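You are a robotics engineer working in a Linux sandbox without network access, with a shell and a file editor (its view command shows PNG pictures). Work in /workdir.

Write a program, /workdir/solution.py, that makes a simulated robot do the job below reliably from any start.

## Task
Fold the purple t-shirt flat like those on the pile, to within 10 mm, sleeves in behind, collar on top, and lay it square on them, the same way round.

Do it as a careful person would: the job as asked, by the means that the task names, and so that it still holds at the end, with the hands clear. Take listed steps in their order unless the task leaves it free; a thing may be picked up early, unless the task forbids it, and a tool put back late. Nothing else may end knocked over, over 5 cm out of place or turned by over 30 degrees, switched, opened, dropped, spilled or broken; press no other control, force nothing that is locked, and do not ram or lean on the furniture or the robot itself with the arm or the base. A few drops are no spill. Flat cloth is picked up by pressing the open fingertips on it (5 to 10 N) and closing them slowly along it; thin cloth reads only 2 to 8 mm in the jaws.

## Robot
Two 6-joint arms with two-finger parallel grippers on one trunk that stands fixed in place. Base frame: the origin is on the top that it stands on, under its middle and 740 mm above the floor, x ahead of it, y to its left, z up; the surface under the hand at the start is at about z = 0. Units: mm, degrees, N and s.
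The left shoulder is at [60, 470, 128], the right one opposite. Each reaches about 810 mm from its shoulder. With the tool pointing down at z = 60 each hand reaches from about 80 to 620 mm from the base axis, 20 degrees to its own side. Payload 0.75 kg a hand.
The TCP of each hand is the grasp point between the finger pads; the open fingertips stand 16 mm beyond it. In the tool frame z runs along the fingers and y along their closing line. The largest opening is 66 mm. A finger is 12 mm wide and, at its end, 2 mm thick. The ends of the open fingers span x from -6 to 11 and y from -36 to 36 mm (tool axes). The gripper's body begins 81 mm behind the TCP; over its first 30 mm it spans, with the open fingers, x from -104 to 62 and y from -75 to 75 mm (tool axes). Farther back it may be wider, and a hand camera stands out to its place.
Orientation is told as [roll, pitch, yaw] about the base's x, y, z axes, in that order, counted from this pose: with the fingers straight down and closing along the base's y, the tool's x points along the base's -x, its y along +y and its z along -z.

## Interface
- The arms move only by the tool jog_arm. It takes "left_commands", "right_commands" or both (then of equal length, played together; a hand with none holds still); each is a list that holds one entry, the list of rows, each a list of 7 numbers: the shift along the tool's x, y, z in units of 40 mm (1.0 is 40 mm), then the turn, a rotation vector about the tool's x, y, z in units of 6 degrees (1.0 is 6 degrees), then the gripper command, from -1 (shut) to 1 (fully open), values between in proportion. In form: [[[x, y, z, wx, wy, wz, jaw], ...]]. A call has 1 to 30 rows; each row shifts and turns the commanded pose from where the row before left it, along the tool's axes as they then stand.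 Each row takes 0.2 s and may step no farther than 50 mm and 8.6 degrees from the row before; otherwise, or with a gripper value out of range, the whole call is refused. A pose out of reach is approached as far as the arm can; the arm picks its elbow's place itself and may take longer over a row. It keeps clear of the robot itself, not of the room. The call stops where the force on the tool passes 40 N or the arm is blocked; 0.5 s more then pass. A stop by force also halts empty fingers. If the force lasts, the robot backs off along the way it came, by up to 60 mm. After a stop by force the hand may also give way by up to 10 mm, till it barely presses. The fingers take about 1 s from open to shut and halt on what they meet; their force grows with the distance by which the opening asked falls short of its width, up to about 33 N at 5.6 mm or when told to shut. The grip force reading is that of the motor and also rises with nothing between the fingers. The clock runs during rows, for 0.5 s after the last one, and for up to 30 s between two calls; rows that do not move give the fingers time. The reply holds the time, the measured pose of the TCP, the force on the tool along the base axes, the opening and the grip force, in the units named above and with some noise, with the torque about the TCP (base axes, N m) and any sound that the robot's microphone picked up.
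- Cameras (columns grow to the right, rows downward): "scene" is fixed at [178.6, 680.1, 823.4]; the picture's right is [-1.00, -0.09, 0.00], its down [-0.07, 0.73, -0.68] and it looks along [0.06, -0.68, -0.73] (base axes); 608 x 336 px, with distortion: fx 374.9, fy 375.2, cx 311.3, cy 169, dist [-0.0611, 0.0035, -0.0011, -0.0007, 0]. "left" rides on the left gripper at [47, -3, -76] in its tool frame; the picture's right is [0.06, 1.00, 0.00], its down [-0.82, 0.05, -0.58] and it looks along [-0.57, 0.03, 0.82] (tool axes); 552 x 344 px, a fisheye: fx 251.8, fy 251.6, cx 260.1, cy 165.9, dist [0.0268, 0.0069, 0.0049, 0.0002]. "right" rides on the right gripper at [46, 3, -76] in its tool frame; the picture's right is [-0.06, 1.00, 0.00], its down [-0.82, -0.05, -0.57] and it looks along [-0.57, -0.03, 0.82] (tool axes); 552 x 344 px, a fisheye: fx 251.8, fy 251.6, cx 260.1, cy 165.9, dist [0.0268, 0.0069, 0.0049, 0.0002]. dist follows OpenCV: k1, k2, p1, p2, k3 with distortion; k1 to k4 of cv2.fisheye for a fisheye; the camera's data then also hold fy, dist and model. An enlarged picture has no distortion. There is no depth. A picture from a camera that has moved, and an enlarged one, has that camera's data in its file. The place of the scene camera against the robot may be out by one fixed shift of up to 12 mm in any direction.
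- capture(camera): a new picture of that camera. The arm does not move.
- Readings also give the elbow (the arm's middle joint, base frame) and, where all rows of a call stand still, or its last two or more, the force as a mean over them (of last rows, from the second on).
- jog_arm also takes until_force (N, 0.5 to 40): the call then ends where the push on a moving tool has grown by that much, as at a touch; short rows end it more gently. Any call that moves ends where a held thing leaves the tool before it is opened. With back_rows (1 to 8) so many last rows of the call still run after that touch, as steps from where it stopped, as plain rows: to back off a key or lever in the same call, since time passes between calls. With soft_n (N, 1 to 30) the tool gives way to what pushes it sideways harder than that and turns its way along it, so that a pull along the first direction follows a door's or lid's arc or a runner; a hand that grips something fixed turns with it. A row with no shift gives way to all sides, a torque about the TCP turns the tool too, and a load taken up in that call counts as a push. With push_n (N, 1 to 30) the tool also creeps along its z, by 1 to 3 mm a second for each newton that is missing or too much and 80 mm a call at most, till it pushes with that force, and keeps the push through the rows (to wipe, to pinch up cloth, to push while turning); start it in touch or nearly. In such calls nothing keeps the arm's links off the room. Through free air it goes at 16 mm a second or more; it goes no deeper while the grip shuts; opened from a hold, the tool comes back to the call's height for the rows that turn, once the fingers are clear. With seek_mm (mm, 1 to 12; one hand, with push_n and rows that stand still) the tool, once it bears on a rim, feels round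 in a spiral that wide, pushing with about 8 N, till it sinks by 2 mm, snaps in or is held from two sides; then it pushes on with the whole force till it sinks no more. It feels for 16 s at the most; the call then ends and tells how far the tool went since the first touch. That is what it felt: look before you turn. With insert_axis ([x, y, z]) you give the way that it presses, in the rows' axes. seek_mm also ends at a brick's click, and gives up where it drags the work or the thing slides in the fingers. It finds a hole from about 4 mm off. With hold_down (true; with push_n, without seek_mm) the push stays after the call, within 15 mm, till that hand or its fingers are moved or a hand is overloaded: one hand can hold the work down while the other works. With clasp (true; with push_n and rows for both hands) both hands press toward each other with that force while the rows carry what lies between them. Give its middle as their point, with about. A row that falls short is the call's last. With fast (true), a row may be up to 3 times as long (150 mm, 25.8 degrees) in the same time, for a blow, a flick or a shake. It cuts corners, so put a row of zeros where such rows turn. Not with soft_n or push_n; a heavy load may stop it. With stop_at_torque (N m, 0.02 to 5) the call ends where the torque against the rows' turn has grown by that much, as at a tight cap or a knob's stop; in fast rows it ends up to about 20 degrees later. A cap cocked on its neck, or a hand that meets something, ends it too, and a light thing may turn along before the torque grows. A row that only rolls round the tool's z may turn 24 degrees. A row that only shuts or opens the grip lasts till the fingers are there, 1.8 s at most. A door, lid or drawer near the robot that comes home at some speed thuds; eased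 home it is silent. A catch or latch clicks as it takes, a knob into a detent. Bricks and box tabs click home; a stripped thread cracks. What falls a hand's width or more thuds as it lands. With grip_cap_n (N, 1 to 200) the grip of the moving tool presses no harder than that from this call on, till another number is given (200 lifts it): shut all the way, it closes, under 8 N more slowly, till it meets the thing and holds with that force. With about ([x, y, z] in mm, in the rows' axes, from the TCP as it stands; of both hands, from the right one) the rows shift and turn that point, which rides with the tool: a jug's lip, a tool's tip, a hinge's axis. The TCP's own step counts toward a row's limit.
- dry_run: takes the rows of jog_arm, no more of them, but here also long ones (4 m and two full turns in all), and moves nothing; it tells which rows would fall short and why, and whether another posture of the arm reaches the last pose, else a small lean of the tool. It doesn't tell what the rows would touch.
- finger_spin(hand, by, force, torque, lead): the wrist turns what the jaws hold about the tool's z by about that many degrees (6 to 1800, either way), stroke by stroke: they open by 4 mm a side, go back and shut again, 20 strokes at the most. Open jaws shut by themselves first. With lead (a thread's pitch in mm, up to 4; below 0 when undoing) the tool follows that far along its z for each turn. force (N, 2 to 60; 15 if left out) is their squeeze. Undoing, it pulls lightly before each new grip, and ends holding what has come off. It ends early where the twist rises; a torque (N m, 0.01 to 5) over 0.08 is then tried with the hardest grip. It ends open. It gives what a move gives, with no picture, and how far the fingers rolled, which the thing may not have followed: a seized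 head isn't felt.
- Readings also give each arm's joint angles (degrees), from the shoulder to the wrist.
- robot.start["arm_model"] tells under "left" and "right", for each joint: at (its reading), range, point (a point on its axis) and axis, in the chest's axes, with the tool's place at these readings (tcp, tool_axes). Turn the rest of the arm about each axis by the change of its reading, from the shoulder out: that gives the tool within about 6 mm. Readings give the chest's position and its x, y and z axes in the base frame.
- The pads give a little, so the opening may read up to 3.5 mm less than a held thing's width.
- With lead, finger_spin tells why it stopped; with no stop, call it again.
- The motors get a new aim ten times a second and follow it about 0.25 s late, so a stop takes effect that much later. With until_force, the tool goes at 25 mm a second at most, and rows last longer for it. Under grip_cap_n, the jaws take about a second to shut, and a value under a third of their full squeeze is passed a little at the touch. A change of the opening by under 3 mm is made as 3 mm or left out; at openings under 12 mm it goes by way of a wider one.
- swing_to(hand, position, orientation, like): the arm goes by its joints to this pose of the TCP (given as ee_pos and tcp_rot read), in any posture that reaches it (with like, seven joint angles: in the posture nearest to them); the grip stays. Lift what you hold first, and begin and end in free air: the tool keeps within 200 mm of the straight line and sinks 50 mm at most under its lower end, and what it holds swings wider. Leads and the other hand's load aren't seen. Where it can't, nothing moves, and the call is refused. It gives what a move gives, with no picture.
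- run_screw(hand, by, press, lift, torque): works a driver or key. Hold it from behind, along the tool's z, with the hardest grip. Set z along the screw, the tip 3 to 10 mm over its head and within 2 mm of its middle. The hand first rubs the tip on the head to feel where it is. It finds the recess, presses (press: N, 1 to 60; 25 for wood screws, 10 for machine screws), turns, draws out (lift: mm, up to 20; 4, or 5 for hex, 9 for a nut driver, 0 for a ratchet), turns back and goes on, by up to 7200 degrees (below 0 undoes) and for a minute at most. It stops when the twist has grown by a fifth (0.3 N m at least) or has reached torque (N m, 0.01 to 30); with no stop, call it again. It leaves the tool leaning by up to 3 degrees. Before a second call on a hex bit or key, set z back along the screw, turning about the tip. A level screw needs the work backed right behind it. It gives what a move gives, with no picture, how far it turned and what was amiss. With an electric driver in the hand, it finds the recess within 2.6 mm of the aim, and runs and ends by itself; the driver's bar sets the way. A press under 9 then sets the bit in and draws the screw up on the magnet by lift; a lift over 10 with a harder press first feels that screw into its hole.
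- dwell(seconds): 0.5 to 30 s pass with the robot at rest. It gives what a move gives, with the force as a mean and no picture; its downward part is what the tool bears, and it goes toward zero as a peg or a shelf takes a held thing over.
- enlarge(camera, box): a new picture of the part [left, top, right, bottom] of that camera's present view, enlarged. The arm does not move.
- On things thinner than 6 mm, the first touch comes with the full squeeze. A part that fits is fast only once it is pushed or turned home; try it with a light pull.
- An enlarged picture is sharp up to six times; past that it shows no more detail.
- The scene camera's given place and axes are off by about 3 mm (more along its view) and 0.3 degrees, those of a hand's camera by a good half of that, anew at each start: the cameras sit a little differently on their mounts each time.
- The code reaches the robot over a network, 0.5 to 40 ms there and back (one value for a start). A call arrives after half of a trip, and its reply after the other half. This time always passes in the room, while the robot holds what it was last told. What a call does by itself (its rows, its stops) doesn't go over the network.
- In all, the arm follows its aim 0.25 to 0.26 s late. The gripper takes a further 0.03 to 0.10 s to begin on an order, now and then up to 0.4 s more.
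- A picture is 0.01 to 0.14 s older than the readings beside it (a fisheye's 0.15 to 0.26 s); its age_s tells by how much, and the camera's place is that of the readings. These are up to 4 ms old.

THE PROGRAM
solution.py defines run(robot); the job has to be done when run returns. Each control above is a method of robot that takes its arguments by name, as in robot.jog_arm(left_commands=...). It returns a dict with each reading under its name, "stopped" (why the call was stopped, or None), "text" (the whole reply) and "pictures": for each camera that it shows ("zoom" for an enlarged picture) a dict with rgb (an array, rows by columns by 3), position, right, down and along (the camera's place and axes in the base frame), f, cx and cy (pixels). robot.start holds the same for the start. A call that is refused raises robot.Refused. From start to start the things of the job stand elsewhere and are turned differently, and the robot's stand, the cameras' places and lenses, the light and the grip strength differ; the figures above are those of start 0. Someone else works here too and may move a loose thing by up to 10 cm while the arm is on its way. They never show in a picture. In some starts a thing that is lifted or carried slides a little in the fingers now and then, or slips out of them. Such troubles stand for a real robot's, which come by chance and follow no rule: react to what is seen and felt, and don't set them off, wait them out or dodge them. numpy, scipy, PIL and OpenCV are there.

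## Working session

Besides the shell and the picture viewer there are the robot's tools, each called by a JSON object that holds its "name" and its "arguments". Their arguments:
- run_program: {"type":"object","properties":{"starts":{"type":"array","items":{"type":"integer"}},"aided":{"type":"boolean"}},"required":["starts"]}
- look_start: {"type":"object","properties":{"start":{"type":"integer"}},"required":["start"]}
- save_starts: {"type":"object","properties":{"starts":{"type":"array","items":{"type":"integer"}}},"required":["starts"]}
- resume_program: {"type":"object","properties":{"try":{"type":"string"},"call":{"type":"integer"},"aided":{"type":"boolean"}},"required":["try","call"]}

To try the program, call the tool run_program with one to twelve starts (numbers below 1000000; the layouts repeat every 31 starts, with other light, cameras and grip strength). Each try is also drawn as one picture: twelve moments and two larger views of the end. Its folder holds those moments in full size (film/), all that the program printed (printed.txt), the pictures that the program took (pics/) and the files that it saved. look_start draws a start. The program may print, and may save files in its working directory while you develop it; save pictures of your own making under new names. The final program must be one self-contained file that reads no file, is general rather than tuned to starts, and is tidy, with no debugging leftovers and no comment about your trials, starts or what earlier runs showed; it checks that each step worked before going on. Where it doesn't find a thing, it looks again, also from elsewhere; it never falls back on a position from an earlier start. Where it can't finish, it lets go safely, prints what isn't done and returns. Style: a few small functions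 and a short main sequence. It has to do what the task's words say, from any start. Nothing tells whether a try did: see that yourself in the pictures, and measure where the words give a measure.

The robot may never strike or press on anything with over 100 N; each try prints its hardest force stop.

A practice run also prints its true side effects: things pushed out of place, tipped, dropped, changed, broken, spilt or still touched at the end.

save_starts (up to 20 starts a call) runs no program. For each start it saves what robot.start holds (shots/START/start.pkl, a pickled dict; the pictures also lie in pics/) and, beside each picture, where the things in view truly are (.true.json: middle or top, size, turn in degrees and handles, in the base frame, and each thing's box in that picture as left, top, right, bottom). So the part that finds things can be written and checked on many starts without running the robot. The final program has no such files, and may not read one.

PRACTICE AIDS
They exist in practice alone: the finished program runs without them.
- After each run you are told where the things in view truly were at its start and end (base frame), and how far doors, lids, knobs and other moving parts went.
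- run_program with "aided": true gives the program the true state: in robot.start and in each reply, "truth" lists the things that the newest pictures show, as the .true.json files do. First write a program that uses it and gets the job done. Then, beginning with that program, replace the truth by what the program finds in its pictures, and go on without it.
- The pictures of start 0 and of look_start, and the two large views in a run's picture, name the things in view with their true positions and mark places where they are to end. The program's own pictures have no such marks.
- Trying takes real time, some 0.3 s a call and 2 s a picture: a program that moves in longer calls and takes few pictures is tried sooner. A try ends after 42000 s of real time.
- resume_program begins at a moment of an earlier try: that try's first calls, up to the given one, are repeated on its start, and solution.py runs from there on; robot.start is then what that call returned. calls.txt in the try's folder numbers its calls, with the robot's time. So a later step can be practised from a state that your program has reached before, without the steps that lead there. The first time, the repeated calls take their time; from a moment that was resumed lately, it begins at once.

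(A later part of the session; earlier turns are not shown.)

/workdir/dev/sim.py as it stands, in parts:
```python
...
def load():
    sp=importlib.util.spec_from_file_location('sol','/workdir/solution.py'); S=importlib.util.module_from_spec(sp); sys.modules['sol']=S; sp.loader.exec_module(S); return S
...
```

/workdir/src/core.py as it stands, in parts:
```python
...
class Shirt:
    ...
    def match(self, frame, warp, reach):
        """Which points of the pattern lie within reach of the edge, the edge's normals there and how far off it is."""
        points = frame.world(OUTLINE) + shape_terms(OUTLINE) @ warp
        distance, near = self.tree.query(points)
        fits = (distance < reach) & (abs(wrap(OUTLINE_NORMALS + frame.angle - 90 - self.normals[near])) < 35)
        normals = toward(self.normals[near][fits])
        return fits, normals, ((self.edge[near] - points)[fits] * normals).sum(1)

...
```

View /tmp/a.png

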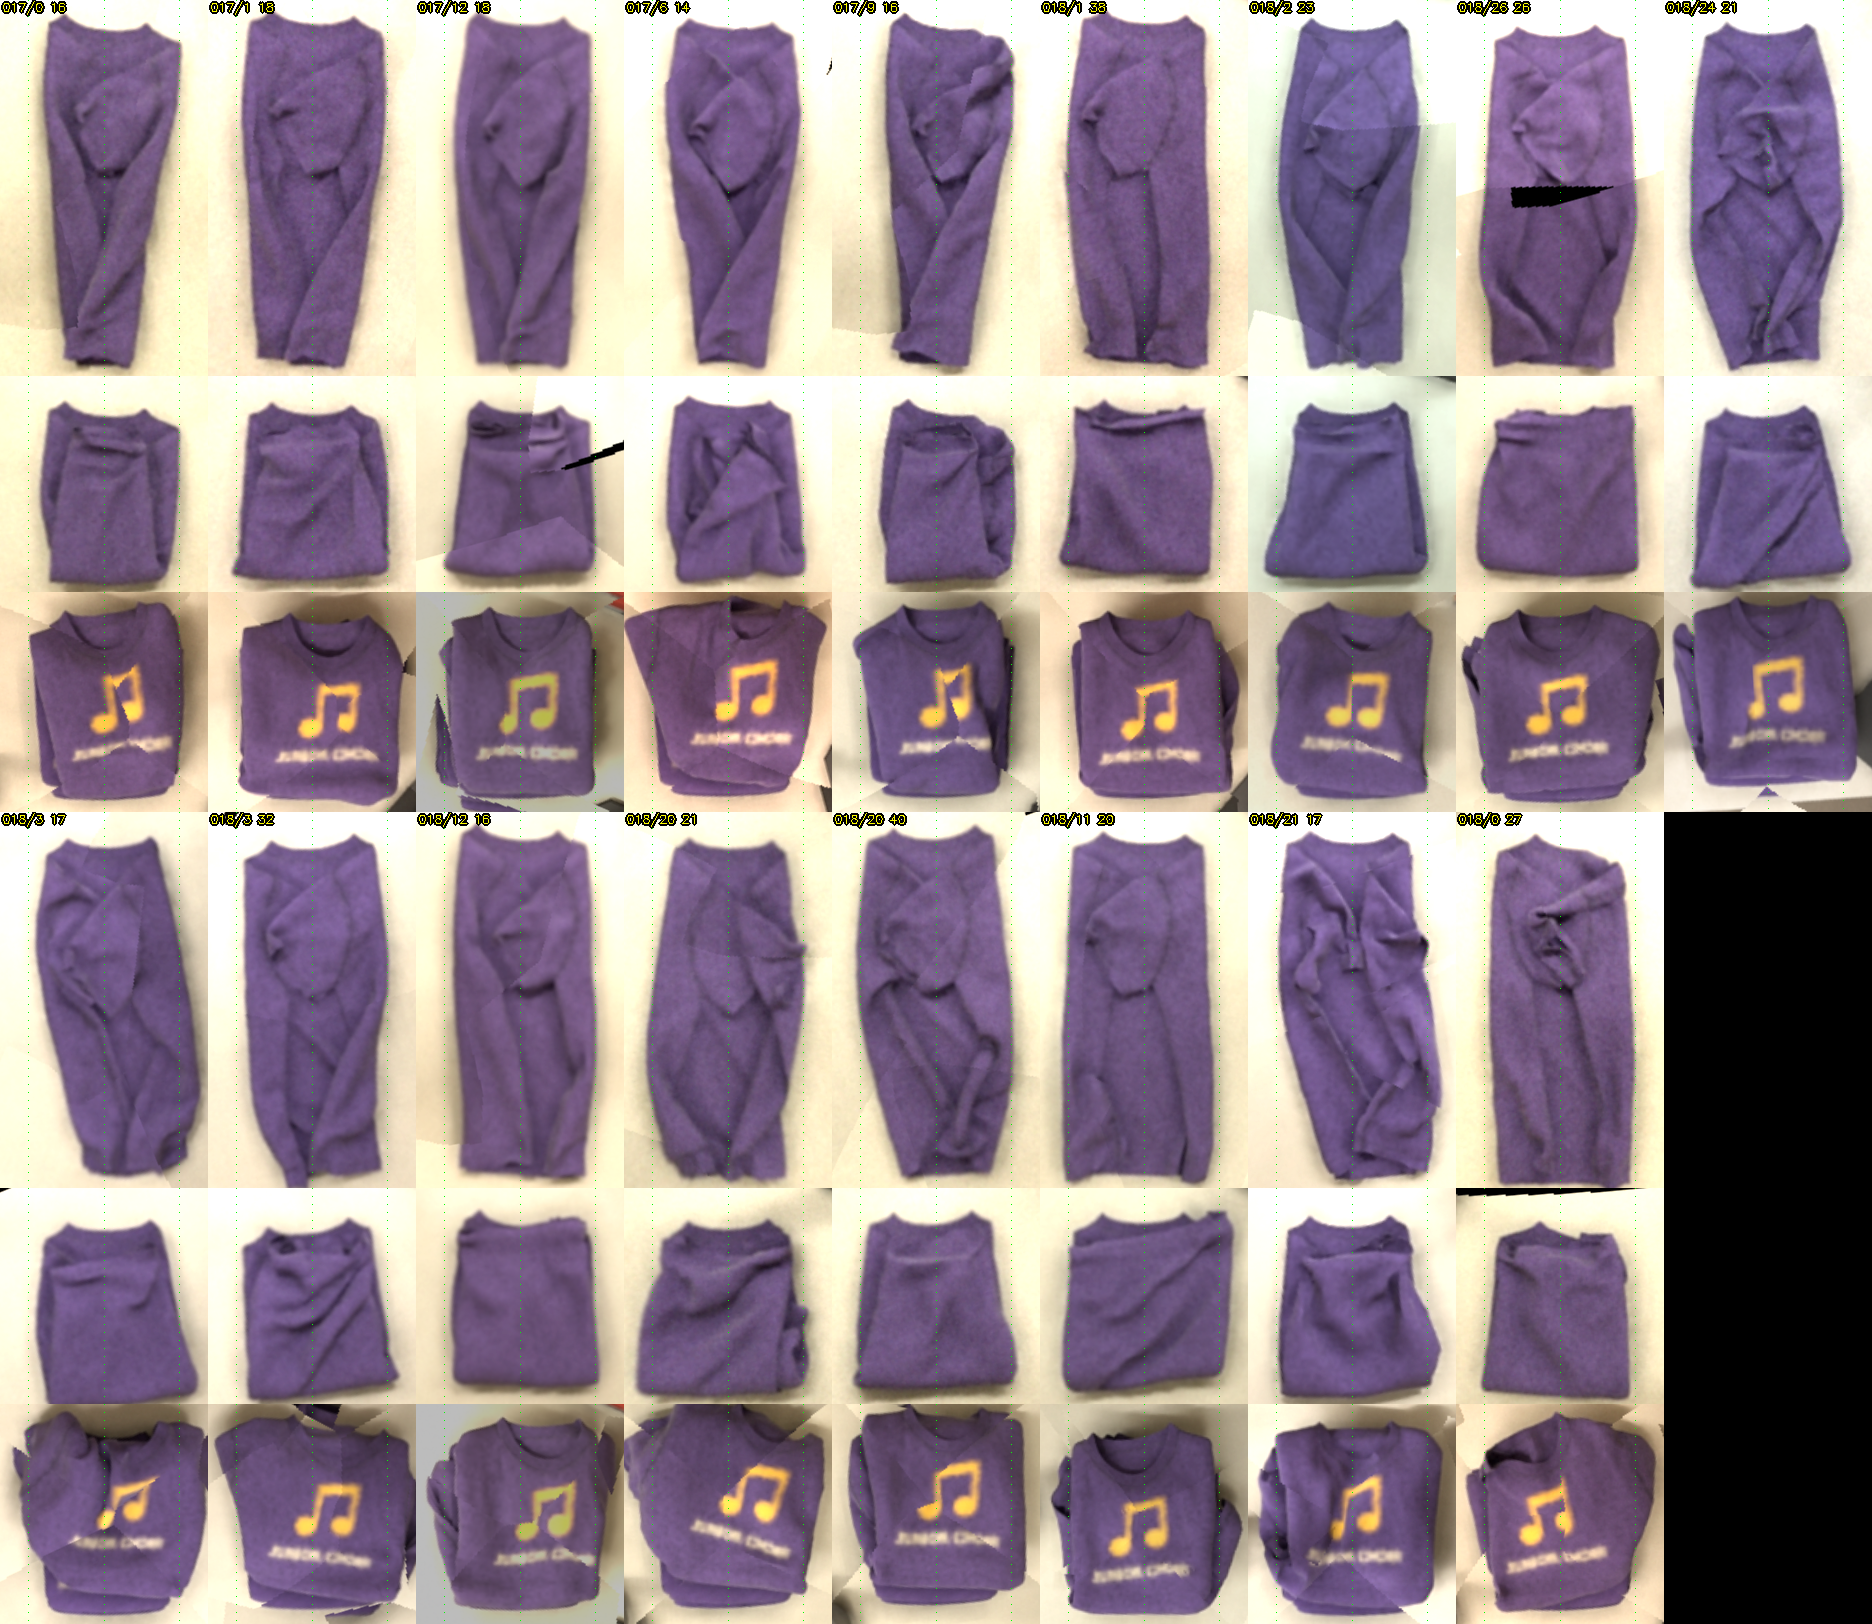

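```bash
cd /workdir/runs; for s in 0 1 12 20; do echo "--- 016/$s"; grep -A12 "^package" 016_start$s/log.txt | head -1; grep -E "put_on_pile" 016_start$s/log.txt | cut -c1-190 | head -6; done; echo; grep -E "^#.*(transfer|take_back)|^pile|== chart.*(end|pile)" 018_start3/log.txt | cut -c1-230; python - <<'EOF'
import pickle,glob
for f in sorted(glob.glob('/workdir/runs/018_start3/c*.pkl')):
    c=pickle.load(open(f,'rb')); p=c['pile']
    if p: print(f.split('/')[-1],p['centre'],p['yaw'])
EOF
```

```text
--- 016/0
package Frame(origin=array([221.9, 195. ]), angle=np.float64(168.45338606855344)) [183.5 218. ]
#276 touch<pinch<carry<put_on_pile t=491.0 dt=4.3 real=4 | l p=[160, 276, 57] F=[0, 0, 2] gap=64.0 | r p=[132, 152, 48] F=[1, 1, 1] gap=65.8
#277 touch<pinch<carry<put_on_pile t=492.1 dt=1.1 real=13 | l p=[158, 275, 24] F=[1, 0, 5] gap=64.0 | r p=[132, 155, 24] F=[-1, 1, 4] gap=65.8
#278 pinch<carry<put_on_pile<transfer t=494.3 dt=2.2 real=41 | l p=[182, 258, 21] F=[-6, 6, 23] gap=4.2 | r p=[153, 156, 22] F=[-2, 6, 9] gap=6.3
#281 carry<put_on_pile<transfer t=499.9 dt=5.6 real=76 | l p=[233, -112, 90] F=[-3, 7, 0] gap=3.8 | r p=[254, -229, 93] F=[-5, -1, 1] gap=5.9
#285 rise<release<put_on_pile<transfer t=502.3 dt=2.4 real=26 | l p=[253, -108, 202] F=[-1, -1, -1] gap=30.4 | r p=[288, -223, 210] F=[0, 0, -3] gap=30.1
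#301 touch<pinch<carry<put_on_pile t=539.3 dt=7.5 real=4 | l p=[300, 16, 232] F=[-3, 5, -1] gap=60.5 | r p=[253, -259, 202] F=[0, 1, -2] gap=64.0
--- 016/1
package Frame(origin=array([209.5, 219.5]), angle=np.float64(157.04770419754885)) [181.4 208.6]
#277 touch<pinch<carry<put_on_pile t=481.2 dt=5.0 real=3 | l p=[163, 312, 54] F=[1, 0, 2] gap=59.5 | r p=[112, 196, 52] F=[0, 1, 2] gap=56.9
#278 touch<pinch<carry<put_on_pile t=482.3 dt=1.1 real=6 | l p=[162, 311, 23] F=[1, 0, 4] gap=59.5 | r p=[111, 200, 30] F=[0, 2, 6] gap=57.2
#279 pinch<carry<put_on_pile<transfer t=483.2 dt=0.9 real=8 | l p=[161, 311, 22] F=[0, -1, 4] gap=59.5 | r p=[111, 205, 30] F=[-1, -1, 10] gap=57.2 left hand out of reach, approached as far 
#280 pinch<carry<put_on_pile<transfer t=485.5 dt=2.3 real=27 | l p=[160, 312, 22] F=[0, 1, 5] gap=4.4 | r p=[121, 206, 29] F=[0, 2, 10] gap=4.2
#283 carry<put_on_pile<transfer t=491.2 dt=5.7 real=60 | l p=[310, -223, 77] F=[-1, -1, 4] gap=4.2 | r p=[317, -351, 85] F=[-5, 2, 3] gap=4.2
#287 rise<release<put_on_pile<transfer t=493.8 dt=2.6 real=26 | l p=[352, -221, 180] F=[6, -8, -2] gap=29.9 | r p=[362, -351, 210] F=[0, 0, -3] gap=29.9
--- 016/12
package Frame(origin=array([214.9, 198.4]), angle=np.float64(164.13077933015572)) [189.7 212.1]
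#262 touch<pinch<carry<put_on_pile t=464.0 dt=3.9 real=5 | l p=[168, 279, 52] F=[1, 0, 2] gap=58.1 | r p=[120, 158, 41] F=[0, 0, 2] gap=59.5
#263 touch<pinch<carry<put_on_pile t=465.7 dt=1.7 real=20 | l p=[158, 284, 16] F=[1, -1, 2] gap=58.4 | r p=[118, 166, 20] F=[0, 0, 6] gap=56.7
#264 pinch<carry<put_on_pile<transfer t=467.9 dt=2.2 real=35 | l p=[179, 269, 14] F=[-4, 4, 20] gap=4.2 | r p=[135, 166, 20] F=[-1, 6, 9] gap=4.9
#267 carry<put_on_pile<transfer t=474.6 dt=6.7 real=112 | l p=[268, -198, 111] F=[0, -1, 2] gap=3.5 | r p=[321, -305, 124] F=[-4, -2, 0] gap=3.5
#268 carry<put_on_pile<transfer t=475.3 dt=0.7 real=15 | l p=[292, -186, 73] F=[-5, 7, 2] gap=3.5 | r p=[347, -292, 88] F=[-4, -2, 2] gap=3.8
#272 rise<release<put_on_pile<transfer t=477.8 dt=2.5 real=41 | l p=[331, -172, 182] F=[-1, 2, -1] gap=30.1 | r p=[377, -276, 200] F=[0, 0, -3] gap=30.1
--- 016/20
package Frame(origin=array([227.2, 206.7]), angle=np.float64(161.2156492683385)) [179.4 200.3]
#272 touch<pinch<carry<put_on_pile t=485.3 dt=3.9 real=4 | l p=[176, 283, 62] F=[0, -1, 3] gap=66.0 | r p=[145, 156, 40] F=[0, 1, 1] gap=66.0
#273 touch<pinch<carry<put_on_pile t=486.6 dt=1.3 real=11 | l p=[173, 286, 26] F=[-1, -1, 5] gap=66.0 | r p=[145, 160, 23] F=[1, 0, 10] gap=66.0
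#274 pinch<carry<put_on_pile<transfer t=488.7 dt=2.1 real=24 | l p=[205, 273, 24] F=[-6, 8, 29] gap=5.8 | r p=[168, 156, 22] F=[0, 6, 12] gap=6.0
#277 carry<put_on_pile<transfer t=494.5 dt=5.8 real=60 | l p=[250, -83, 102] F=[-6, 6, 0] gap=5.0 | r p=[267, -218, 96] F=[-3, -1, -1] gap=5.0
#281 rise<release<put_on_pile<transfer t=496.8 dt=2.3 real=22 | l p=[282, -80, 211] F=[4, -4, -1] gap=30.5 | r p=[297, -220, 206] F=[0, 0, -2] gap=30.0
#296 touch<pinch<carry<put_on_pile t=528.9 dt=7.5 real=4 | l p=[273, 0, 228] F=[-3, 5, -1] gap=63.5 | r p=[289, -265, 216] F=[3, 2, 1] gap=66.0

pile Frame(origin=array([ 231.3, -258.2]), angle=np.float64(-30.93421840085098)) [187.4 230.5] [ 188.5 -227.5   60. ] {'name': 'folded purple t-shirt', 'centre': [240.0, -258.0, 52.0], 'size': [189.0, 229.0, 21.0], 'yaw': -122.0, 
== chart 01_pile after call 60 {'centre': [233.0, 113.0, 30.0], 'top_z': 78.0, 'own_corners': [[197.0, 119.0, 2.0], [197.0, 177.0, 2.0], [184.0, 138.0, 23.0], [267.0, 118.0, 1.0]], 'lies_open': 0.21, 'neck': [256.0, 181.0, 3.0]}
pile Frame(origin=array([ 231.4, -258.5]), angle=np.float64(-29.581262613997843)) [190.8 231. ] [ 231.3 -258.2   60. ] {'name': 'folded purple t-shirt', 'centre': [240.0, -258.0, 52.0], 'size': [189.0, 229.0, 21.0], 'yaw': -122.0,
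== chart 16_pile after call 242 {'centre': [240.0, 176.0, 14.0], 'top_z': 43.0, 'own_corners': [[161.0, 176.0, 10.0], [171.0, 204.0, 15.0], [258.0, 205.0, 11.0], [225.0, 122.0, 22.0]], 'lies_open': 0.27, 'neck': [122.0, 223.0, 2.0
#243 touch<pinch<carry<transfer t=438.5 dt=6.5 real=7 | l p=[352, 218, 62] F=[0, -1, 2] gap=49.4 | r p=[301, 86, 52] F=[0, -1, 1] gap=47.8
#244 touch<pinch<carry<transfer t=439.9 dt=1.4 real=20 | l p=[351, 217, 28] F=[1, 1, 7] gap=49.5 | r p=[301, 90, 28] F=[0, 0, 6] gap=47.7
#245 pinch<carry<transfer<retry t=442.5 dt=2.6 real=57 | l p=[337, 222, 26] F=[5, -2, 12] gap=2.1 | r p=[294, 97, 25] F=[2, -3, 8] gap=8.2
#248 carry<transfer<retry t=449.1 dt=6.6 real=95 | l p=[198, -156, 82] F=[0, -4, 1] gap=1.6 | r p=[124, -286, 94] F=[1, 1, 2] gap=7.2
#251 rise<release<transfer<retry t=451.5 dt=2.4 real=33 | l p=[171, -142, 214] F=[-1, 10, -3] gap=29.6 | r p=[97, -269, 211] F=[0, 1, -2] gap=30.0
== chart 17_end after call 267 {'centre': [249.0, -268.0, 71.0], 'top_z': 112.0, 'own_corners': [[331.0, -227.0, 64.0], [273.0, -332.0, 85.0], [288.0, -343.0, 83.0], [392.0, -189.0, 2.0]], 'lies_open': 0.33, 'neck': [279.0, -312.0
#274 touch<pinch<carry<take_back t=500.0 dt=5.5 real=6 | r p=[280, -282, 121] F=[-1, 1, 1] gap=60.1
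#275 touch<pinch<carry<take_back t=501.1 dt=1.1 real=16 | r p=[281, -283, 87] F=[0, 1, 2] gap=60.1
#276 pinch<carry<take_back t=503.8 dt=2.7 real=59 | r p=[280, -280, 83] F=[-4, 0, 12] gap=8.5
#278 carry<take_back t=509.0 dt=5.2 real=80 | r p=[330, 135, 64] F=[-4, -9, 1] gap=7.8
#280 rise<release<take_back t=511.0 dt=2.0 real=26 | r p=[326, 153, 168] F=[1, 4, -1] gap=30.3
pile Frame(origin=array([ 225.2, -247.5]), angle=np.float64(-22.711909763129825)) [197.3 230.8] [ 231.4 -258.5   60. ] {'name': 'folded purple t-shirt', 'centre': [233.0, -242.0, 52.0], 'size': [189.0, 229.0, 21.0], 'yaw': -115.0,
== chart 31_pile after call 446 {'centre': [224.0, 190.0, 14.0], 'top_z': 45.0, 'own_corners': [[123.0, 205.0, 14.0], [109.0, 197.0, 16.0], [235.0, 226.0, 15.0], [195.0, 147.0, 18.0]], 'lies_open': 0.25, 'neck': [120.0, 230.0, 2.0
#447 touch<pinch<carry<transfer t=813.5 dt=6.6 real=6 | l p=[332, 216, 62] F=[0, -1, 2] gap=48.2 | r p=[273, 93, 50] F=[0, 1, 2] gap=48.0
#448 touch<pinch<carry<transfer t=815.0 dt=1.5 real=22 | l p=[330, 216, 28] F=[0, 0, 6] gap=48.1 | r p=[277, 95, 27] F=[0, -1, 4] gap=48.0
#449 pinch<carry<transfer<retry t=817.4 dt=2.4 real=47 | l p=[316, 224, 26] F=[5, -3, 12] gap=3.6 | r p=[273, 103, 25] F=[0, -6, 11] gap=7.3
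#452 carry<transfer<retry t=824.2 dt=6.8 real=106 | l p=[187, -153, 84] F=[3, -9, 5] gap=3.2 | r p=[126, -285, 98] F=[1, 0, 2] gap=6.4
#455 rise<release<transfer<retry t=826.7 dt=2.5 real=40 | l p=[144, -140, 214] F=[-1, 10, -3] gap=30.2 | r p=[98, -273, 212] F=[-1, 0, -2] gap=30.4
== chart 32_end after call 471 {'centre': [233.0, -241.0, 70.0], 'top_z': 96.0, 'own_corners': [[358.0, -192.0, 55.0], [223.0, -352.0, 5.0], [255.0, -227.0, 68.0], [357.0, -203.0, 58.0]], 'lies_open': 0.34, 'neck': [327.0, -299.0,
#478 touch<pinch<carry<take_back t=871.8 dt=5.5 real=3 | r p=[275, -266, 121] F=[0, 1, 1] gap=61.4
#479 touch<pinch<carry<take_back t=872.9 dt=1.1 real=8 | r p=[278, -268, 86] F=[1, 0, 2] gap=61.4
#480 pinch<carry<take_back t=875.7 dt=2.8 real=61 | r p=[274, -263, 83] F=[-5, 1, 14] gap=6.4
#482 carry<take_back t=880.9 dt=5.2 real=72 | r p=[330, 133, 64] F=[-3, -9, 1] gap=5.9
#484 rise<release<take_back t=882.8 dt=1.9 real=30 | r p=[325, 152, 172] F=[4, 8, 2] gap=29.9
c01_pile.pkl [240.0, -258.0, 52.0] -122.0
c02_heap.pkl [240.0, -258.0, 52.0] -122.0
c03_loosen.pkl [240.0, -258.0, 52.0] -122.0
c04_rope.pkl [240.0, -258.0, 52.0] -122.0
c05_corners.pkl [240.0, -258.0, 52.0] -122.0
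c06_shoulders.pkl [240.0, -258.0, 52.0] -122.0
c07_smooth.pkl [240.0, -258.0, 52.0] -122.0
c08_shoulders.pkl [240.0, -258.0, 52.0] -122.0
c09_smooth.pkl [240.0, -258.0, 52.0] -122.0
c10_corner.pkl [240.0, -258.0, 52.0] -122.0
c11_sleeve.pkl [240.0, -258.0, 52.0] -122.0
c12_corner.pkl [240.0, -258.0, 52.0] -122.0
c13_sleeve.pkl [240.0, -258.0, 52.0] -122.0
c14_missed.pkl [240.0, -258.0, 52.0] -122.0
c15_half.pkl [240.0, -258.0, 52.0] -122.0
c16_pile.pkl [240.0, -258.0, 52.0] -122.0
c17_end.pkl [233.0, -241.0, 52.0] -115.0
c18_heap.pkl [233.0, -242.0, 52.0] -115.0
c19_loosen.pkl [233.0, -242.0, 52.0] -115.0
c20_rope.pkl [233.0, -242.0, 52.0] -115.0
c21_corners.pkl [233.0, -242.0, 52.0] -115.0
c22_rope.pkl [233.0, -242.0, 52.0] -115.0
c23_corners.pkl [233.0, -242.0, 52.0] -115.0
c24_shoulders.pkl [233.0, -242.0, 52.0] -115.0
c25_smooth.pkl [233.0, -242.0, 52.0] -115.0
c26_sleeve.pkl [233.0, -242.0, 52.0] -115.0
c27_corner.pkl [233.0, -242.0, 52.0] -115.0
c28_sleeve.pkl [233.0, -242.0, 52.0] -115.0
c29_corner.pkl [233.0, -242.0, 52.0] -115.0
c30_half.pkl [233.0, -242.0, 52.0] -115.0
c31_pile.pkl [233.0, -242.0, 52.0] -115.0
c32_end.pkl [221.0, -226.0, 52.0] -107.0
```

```bash
cd /workdir/runs; python - <<'EOF'
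import re
for r in ['017_start12','018_start12','018_start1','018_start11','018_start26','018_start2']:
    t=0; out=[]
    for l in open(f'{r}/log.txt'):
        m=re.search(r'real=(\d+)',l)
        if m: t+=int(m.group(1))
        m=re.match(r'== chart (\S+) after call (\d+)',l)
        if m and re.search('smooth|sleeve|corner$|half|end',m.group(1)): out.append(f'{m.group(1)}@{m.group(2)}:{t//60}')
    print(r,' '.join(out[:14]))
EOF
grep -E "^#.*(fold_half|transfer)|^lag" 018_start12/log.txt | tail -22 | cut -c1-200; cat ../dev/sim.py
```

```text
017_start12 07_smooth@140:19 09_smooth@170:22 11_smooth@200:26 12_sleeve@213:27 13_corner@224:29 14_sleeve@235:30 15_corner@247:32 16_half@261:34 18_end@299:39
018_start12 07_smooth@141:16 09_smooth@171:19 10_sleeve@182:20 11_corner@193:21 12_sleeve@207:23 13_corner@219:24 14_half@231:26 16_end@266:31
018_start1 07_smooth@140:16 08_sleeve@153:17 09_corner@164:18 10_sleeve@177:20 11_corner@190:21 12_half@201:23 22_smooth@329:52 24_smooth@358:55 25_corner@369:56 26_sleeve@382:57 31_smooth@446:67 32_sleeve@459:68 33_corner@470:69 34_sleeve@481:71
018_start11 13_smooth@229:38 14_sleeve@242:39 15_corner@253:40 16_sleeve@264:42 17_corner@276:43 18_half@288:45 20_end@324:51
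018_start26 19_smooth@317:57 20_sleeve@330:59 21_corner@341:60 22_sleeve@352:61 23_corner@363:62 24_half@374:64 26_end@408:68
018_start2 16_smooth@255:44 17_sleeve@266:45 18_corner@277:46 19_sleeve@288:48 20_corner@299:49 21_half@310:51 23_end@343:55 31_smooth@462:80
#230 take<cover<look<fold_half t=403.4 dt=4.5 real=5 | l p=[205, 165, 430] F=[0, 0, -2] gap=66.1 | r p=[293, -516, 304] F=[3, 0, 1] gap=29.7
#240 touch<pinch<carry<transfer t=429.8 dt=7.6 real=5 | l p=[332, 248, 85] F=[1, -2, 2] gap=47.9 | r p=[297, 116, 71] F=[1, 0, 1] gap=47.9
#241 touch<pinch<carry<transfer t=430.6 dt=0.8 real=3 | l p=[332, 248, 61] F=[0, 0, 2] gap=47.9 | r p=[296, 116, 47] F=[0, 1, 1] gap=47.9
#242 touch<pinch<carry<transfer t=432.1 dt=1.5 real=23 | l p=[334, 245, 23] F=[0, 1, 7] gap=48.3 | r p=[295, 121, 25] F=[0, -1, 6] gap=47.9
lag {'left': array([ 2. , -1.9,  1.6]), 'right': array([1.1, 2.1, 7.4])}
#243 pinch<carry<transfer<retry t=434.3 dt=2.2 real=42 | l p=[320, 247, 22] F=[5, -2, 13] gap=7.0 | r p=[288, 127, 24] F=[2, 2, 11] gap=7.7
#246 carry<transfer<retry t=441.0 dt=6.7 real=104 | l p=[169, -222, 102] F=[0, 0, 1] gap=3.8 | r p=[217, -360, 106] F=[3, 2, 1] gap=6.6
#247 carry<transfer<retry t=441.9 dt=0.9 real=21 | l p=[164, -226, 91] F=[3, -2, 3] gap=3.8 | r p=[213, -365, 94] F=[0, 2, 2] gap=7.0
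#250 rise<release<transfer<retry t=444.5 dt=2.6 real=52 | l p=[118, -236, 177] F=[-1, -2, -2] gap=30.4 | r p=[184, -378, 211] F=[-1, 1, -2] gap=29.4
lag {'right': array([1.6, 1.2, 4. ])}
lag {'left': array([ 3.6, -4.1,  6.5])}
lag {'left': array([-0.8,  1.3,  0.4])}
lag {'right': array([0.9, 1.1, 0.1])}
lag {'left': array([1.2, 0.6, 2.8])}
lag {'right': array([ 2.1, -1.9, -1.2])}
lag {'left': array([ 1.4, -0.3,  1.1])}
lag {'right': array([ 3.4,  2.7, 12.4])}
lag {'left': array([ 2.8, -0.6,  0.7])}
lag {'right': array([-0.2,  0.7,  0.4])}
lag {'left': array([2. , 0. , 3.7])}
lag {'left': array([ 0.9, -1.2,  0.8])}
lag {'right': array([0. , 0.6, 4.5])}
"""kinematic stand-in with a flat painted table: python sim.py START"""
import sys,os,pickle,json,importlib.util,numpy as np,cv2
sys.path.insert(0,'/workdir/dev'); import lib
from lib import A,Ro,R0,SH
class Sim:
    class Refused(Exception): pass
    def __init__(s,n,S):
        s.S=S; s.start=pickle.load(open(f'/workdir/shots/{n}/start.pkl','rb')); s.start['truth']=json.load(open(f'/workdir/shots/{n}/pics/000_scene.true.json'))['things']
        s.r=dict(s.start); s.P={h:list(lib.pose(s.r,h)) for h in SH}; s.rng=np.random.default_rng(n)
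        s.d={h:np.r_[0,0,0,s.rng.uniform(-4,4,3)] for h in SH}; s.log=[]
        s.mount={h:(s.P[h][1].T@(c['position']-s.P[h][0]),s.P[h][1].T@np.c_[c['right'],c['down'],c['along']]) for h,c in s.start['pictures'].items() if h in SH}
        t=max([t for t in s.start['truth'] if 'folded' in t['name']],key=lambda t:t['centre'][2]); s.pile=S.Frame(A(t['centre'][:2]),t['yaw']+90)
        s.shapes=[A([t for t in s.start['truth'] if 'choir' in t['name']][0]['corners'])[:,:2]]
        F=S.Frame; P=S.PATTERN; box=lambda a,b,c,d:A([[a,c],[b,c],[b,d],[a,d]],float); f=F(A([505.,110]),161); g=F(A([190.,230]),-21)
        rope=[A([[345,520],[290,200],[340,90],[400,250]],float)]; tri=[F(A([627.,236]),207).world(np.c_[P[:,0],P[:,1].clip(200,500)])]
        clip=lambda a,b,c=0:[f.world(np.c_[P[:,0].clip(a,b),P[:,1].clip(c,500)])]
        s.script=[rope,tri,clip(-300,300)]; s.clip=clip; s.tail=True
        s.tri=F(A([520.,60]),140)
        if os.environ.get('FLAT'): s.shapes=clip(-300,300); s.script=[]; s.d={h:np.zeros(6) for h in SH}
    def jog_arm(s,**k):
        r=dict(s.r); r['text']=''; s.log.append(k)
        for h in SH:
            for row in k.get(h+'_commands',[[]])[0]:
                assert np.linalg.norm(row[:3])*40<=50 and np.linalg.norm(row[3:6])*6<=8.6 and abs(row[6])<=1,row
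                p,R=s.P[h]; s.P[h]=[p+R@row[:3]*40,R@Ro.from_rotvec(A(row[3:6])*6,degrees=True).as_matrix()]
                if not lib.ok(h,*s.P[h],0): s.bad=getattr(s,'bad',0)+1; (s.bad<4) and print('   sim: unreachable',h,s.P[h][0].round(),lib.ik(h,*s.P[h]))
                r[h+'_finger_gap']=max(3,33*(row[6]+1))
            r[h+'_ee_pos']=s.P[h][0].round(1).tolist(); r[h+'_tcp_rot']=Ro.from_matrix(s.P[h][1]@R0).as_euler('xyz',degrees=True).round(1).tolist()
        if any(s.r[h+'_finger_gap']<4<r[h+'_finger_gap'] for h in SH) and s.script: s.shapes=s.script.pop(0)
        elif not s.script and any(s.r[h+'_finger_gap']<4<r[h+'_finger_gap'] for h in SH):
            import traceback; fr=sys._getframe(); L={}
            while fr: L[fr.f_code.co_name]=fr.f_locals; fr=fr.f_back
            if 'fold_corner' in L: s.shapes=s.clip(-92,300) if L['fold_corner']['side']<0 else s.clip(-92,92)
            if 'fold_side' in L: s.shapes=s.clip(-92,300)
            if 'fold_half' in L: s.shapes=s.clip(-92,92,205)
            if 'transfer' in L: s.shapes=[]
            if 'take_back' in L: raise TimeoutError('done')
        r['time']+=0.5+0.2*max(len(k.get(h+'_commands',[[]])[0]) for h in SH); s.r=r; return r
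    def enlarge(s,**k): return {}
    def capture(s,camera):
        if camera=='scene': return {}
        h=camera; p,R=s.P[h]; t,R=s.S.forward(h,s.S.inverse(h,p+16*R[:,2],R)+s.d[h]); p=t-16*R[:,2]
        c=dict(s.start['pictures'][h]); c['position']=p+R@s.mount[h][0]; c['right'],c['down'],c['along']=(R@s.mount[h][1]).T
        im=np.full((344*2,552*2,3),(200,190,170),np.uint8)
        def poly(P,z,col):
            P=np.concatenate([np.linspace(a,b,12) for a,b in zip(P,np.roll(P,-1,0))]); u=lib.project(c,np.c_[P,np.full(len(P),z)])
            cv2.fillPoly(im,[((u*2+.5)*16).astype(np.int32)],col,cv2.LINE_AA,4)
        box=lambda a,b,v=0:s.pile.world(A([[-a,v-b],[a,v-b],[a,v+b],[-a,v+b]]))
        for P in s.shapes: poly(P,3,(90,60,130))
        poly(box(94,114),62,(90,60,130)); poly(box(20,22,-19),62,(220,170,60)); poly(box(67,5,-74),62,(210,200,210))
        c['rgb']=cv2.resize(im,(552,344),interpolation=cv2.INTER_AREA); return {'pictures':{h:c}}
def load():
    sp=importlib.util.spec_from_file_location('sol','/workdir/solution.py'); S=importlib.util.module_from_spec(sp); sys.modules['sol']=S; sp.loader.exec_module(S); return S
if __name__=='__main__':
    n=int(sys.argv[1]); os.system(f'rm -rf /tmp/m_start{n}'); os.makedirs(f'/tmp/m_start{n}'); os.chdir(f'/tmp/m_start{n}')
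    S=load(); m=Sim(n,S); S.run(m); print(m.d)
```

```bash
cd /workdir; grep -n "restore" -B8 -A14 runs/014_start30/solution.py | sed -n 1,60p | cut -c1-200; cat src/build.sh; grep -n "219\|218\|217\|171\|170" runs/018_start12/calls.txt | head
```

```text
1027-    n = start_no()
1028-    V.update(steps=5, su=170, slean=0, lean=28, hem=420, top=0.8, transfer="two", inset=30, tlean=0, sleeve=[(97, 0), (96, 0)])
1029-    V.update({20: dict(smooth=[(0, 425, 0, 25)], two=True, corner=[(66, 0), (68, 0)]),
1030-              27: dict(smooth=[(-105, 401, -20, 22), (105, 401, 20, 22)], two=True, corner=[(70, 1), (70, 1)]),
1031-              30: dict(smooth=[(0, 425, 0, 25), (-125, 393, -20, 22), (125, 393, 20, 22)], two=False, corner=[(74, 1), (72, 1)])}[n])
1032-    print(V)
1033-    robot.start = dict(robot.start, pictures=_pickle.load(open(f"/workdir/shots/{n}/start.pkl", "rb"))["pictures"])
1034-    j = Job(robot)
1035:    restore(j, f"/workdir/runs/{RESUME[n]}.state")
1036-    shirt = j.look_bench("flat")
1037-    right = [(j.fold_side, -1)] if V["two"] else [(j.fold_sleeve, -1), (j.fold_corner, -1)]
1038-    for step, *what in ((j.smooth,), *right, (j.fold_sleeve, 1), (j.fold_corner, 1), (j.fold_half,), (j.transfer,)):
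1039-        for attempt in range(2):
1040-            try:
1041-                shirt = step(shirt, *what)
1042-                break
1043-            except (Trouble, robot.Refused) as trouble:
1044-                print("TROUBLE", trouble)
1045-                j.recover()
1046-                shirt = j.look_bench("failed", shirt)
1047-    j.arms.plan(j.arms.others_away({}))
1048-    j.arms.play()
1049-
--
1088-    try: job(SPY)
1089-    except Exception: _tb.print_exc(file=_sys.stdout)
1090-    print('END', _time.ctime()); _sys.stdout = out
1091-def save(j):
1092-    d = {k: v for k, v in j.__dict__.items() if k not in ('arms', 'eyes', 'hands')}
1093-    a = {k: v for k, v in j.arms.__dict__.items() if k not in ('robot', 'reply')}
1094-    conv = lambda x: {k: (('F', v.origin, v.angle) if isinstance(v, Frame) else v) for k, v in x.items()}
1095-    _pickle.dump((conv(d), conv(a), j.eyes.mount), open(f's{SPY.n}.state', 'wb'))
1096:def restore(j, path):
1097-    d, a, j.eyes.mount = _pickle.load(open(path, 'rb'))
1098-    conv = lambda x: {k: (Frame(*v[1:]) if isinstance(v, tuple) and v[0] == 'F' else v) for k, v in x.items()}
1099-    j.__dict__.update(conv(d)); j.arms.__dict__.update(conv(a))
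1100-def snap(tag, *cams):
1101-    for c in cams:
1102-        SPY.capture(camera=c); print(f'   snap {tag} {c} {SPY.n}')
1103-def side_views(j, middle, level, tag):
1104-    hand = 'right' if middle[1] < 0 else 'left'; rng = np.random.default_rng(1); place, turn = j.eyes.mount[hand]; n = 6000
1105-    target = np.append(middle, level); az = rng.uniform(0, 360, n)
1106-    cam = target + at_height(toward(az) * rng.uniform(230, 300, n)[:, None], rng.uniform(60, 130, n)); sight = target - cam
1107-    axes = rot("ZYZ", bearing(sight), np.degrees(np.arccos(sight[:, 2] / norm(sight))), rng.uniform(-180, 180, n)) @ rot("X", np.full(n, -24.0)) @ turn.T
1108-    tips = cam - axes @ place; q, cost = j.arms.strain(hand, tips, axes, room=30)
1109-    ok = (cost == 0) & (tips[:, 2] > level + 45) & (q[:, 2] > 38) & (q[:, 2] < 150) & ((axes @ turn)[:, 2, 1] < -0.7)
1110-    if not ok.any(): return
#!/bin/bash
cd /workdir/src; cat core.py "$@" dbg.py > /workdir/solution.py
93:93 170.7 s jog_arm
125:125 218.8 s jog_arm
126:126 218.9 s capture
170:170 296.9 s jog_arm
171:171 296.9 s capture
217:217 377.5 s capture
218:218 379.7 s jog_arm
219:219 379.7 s capture
```

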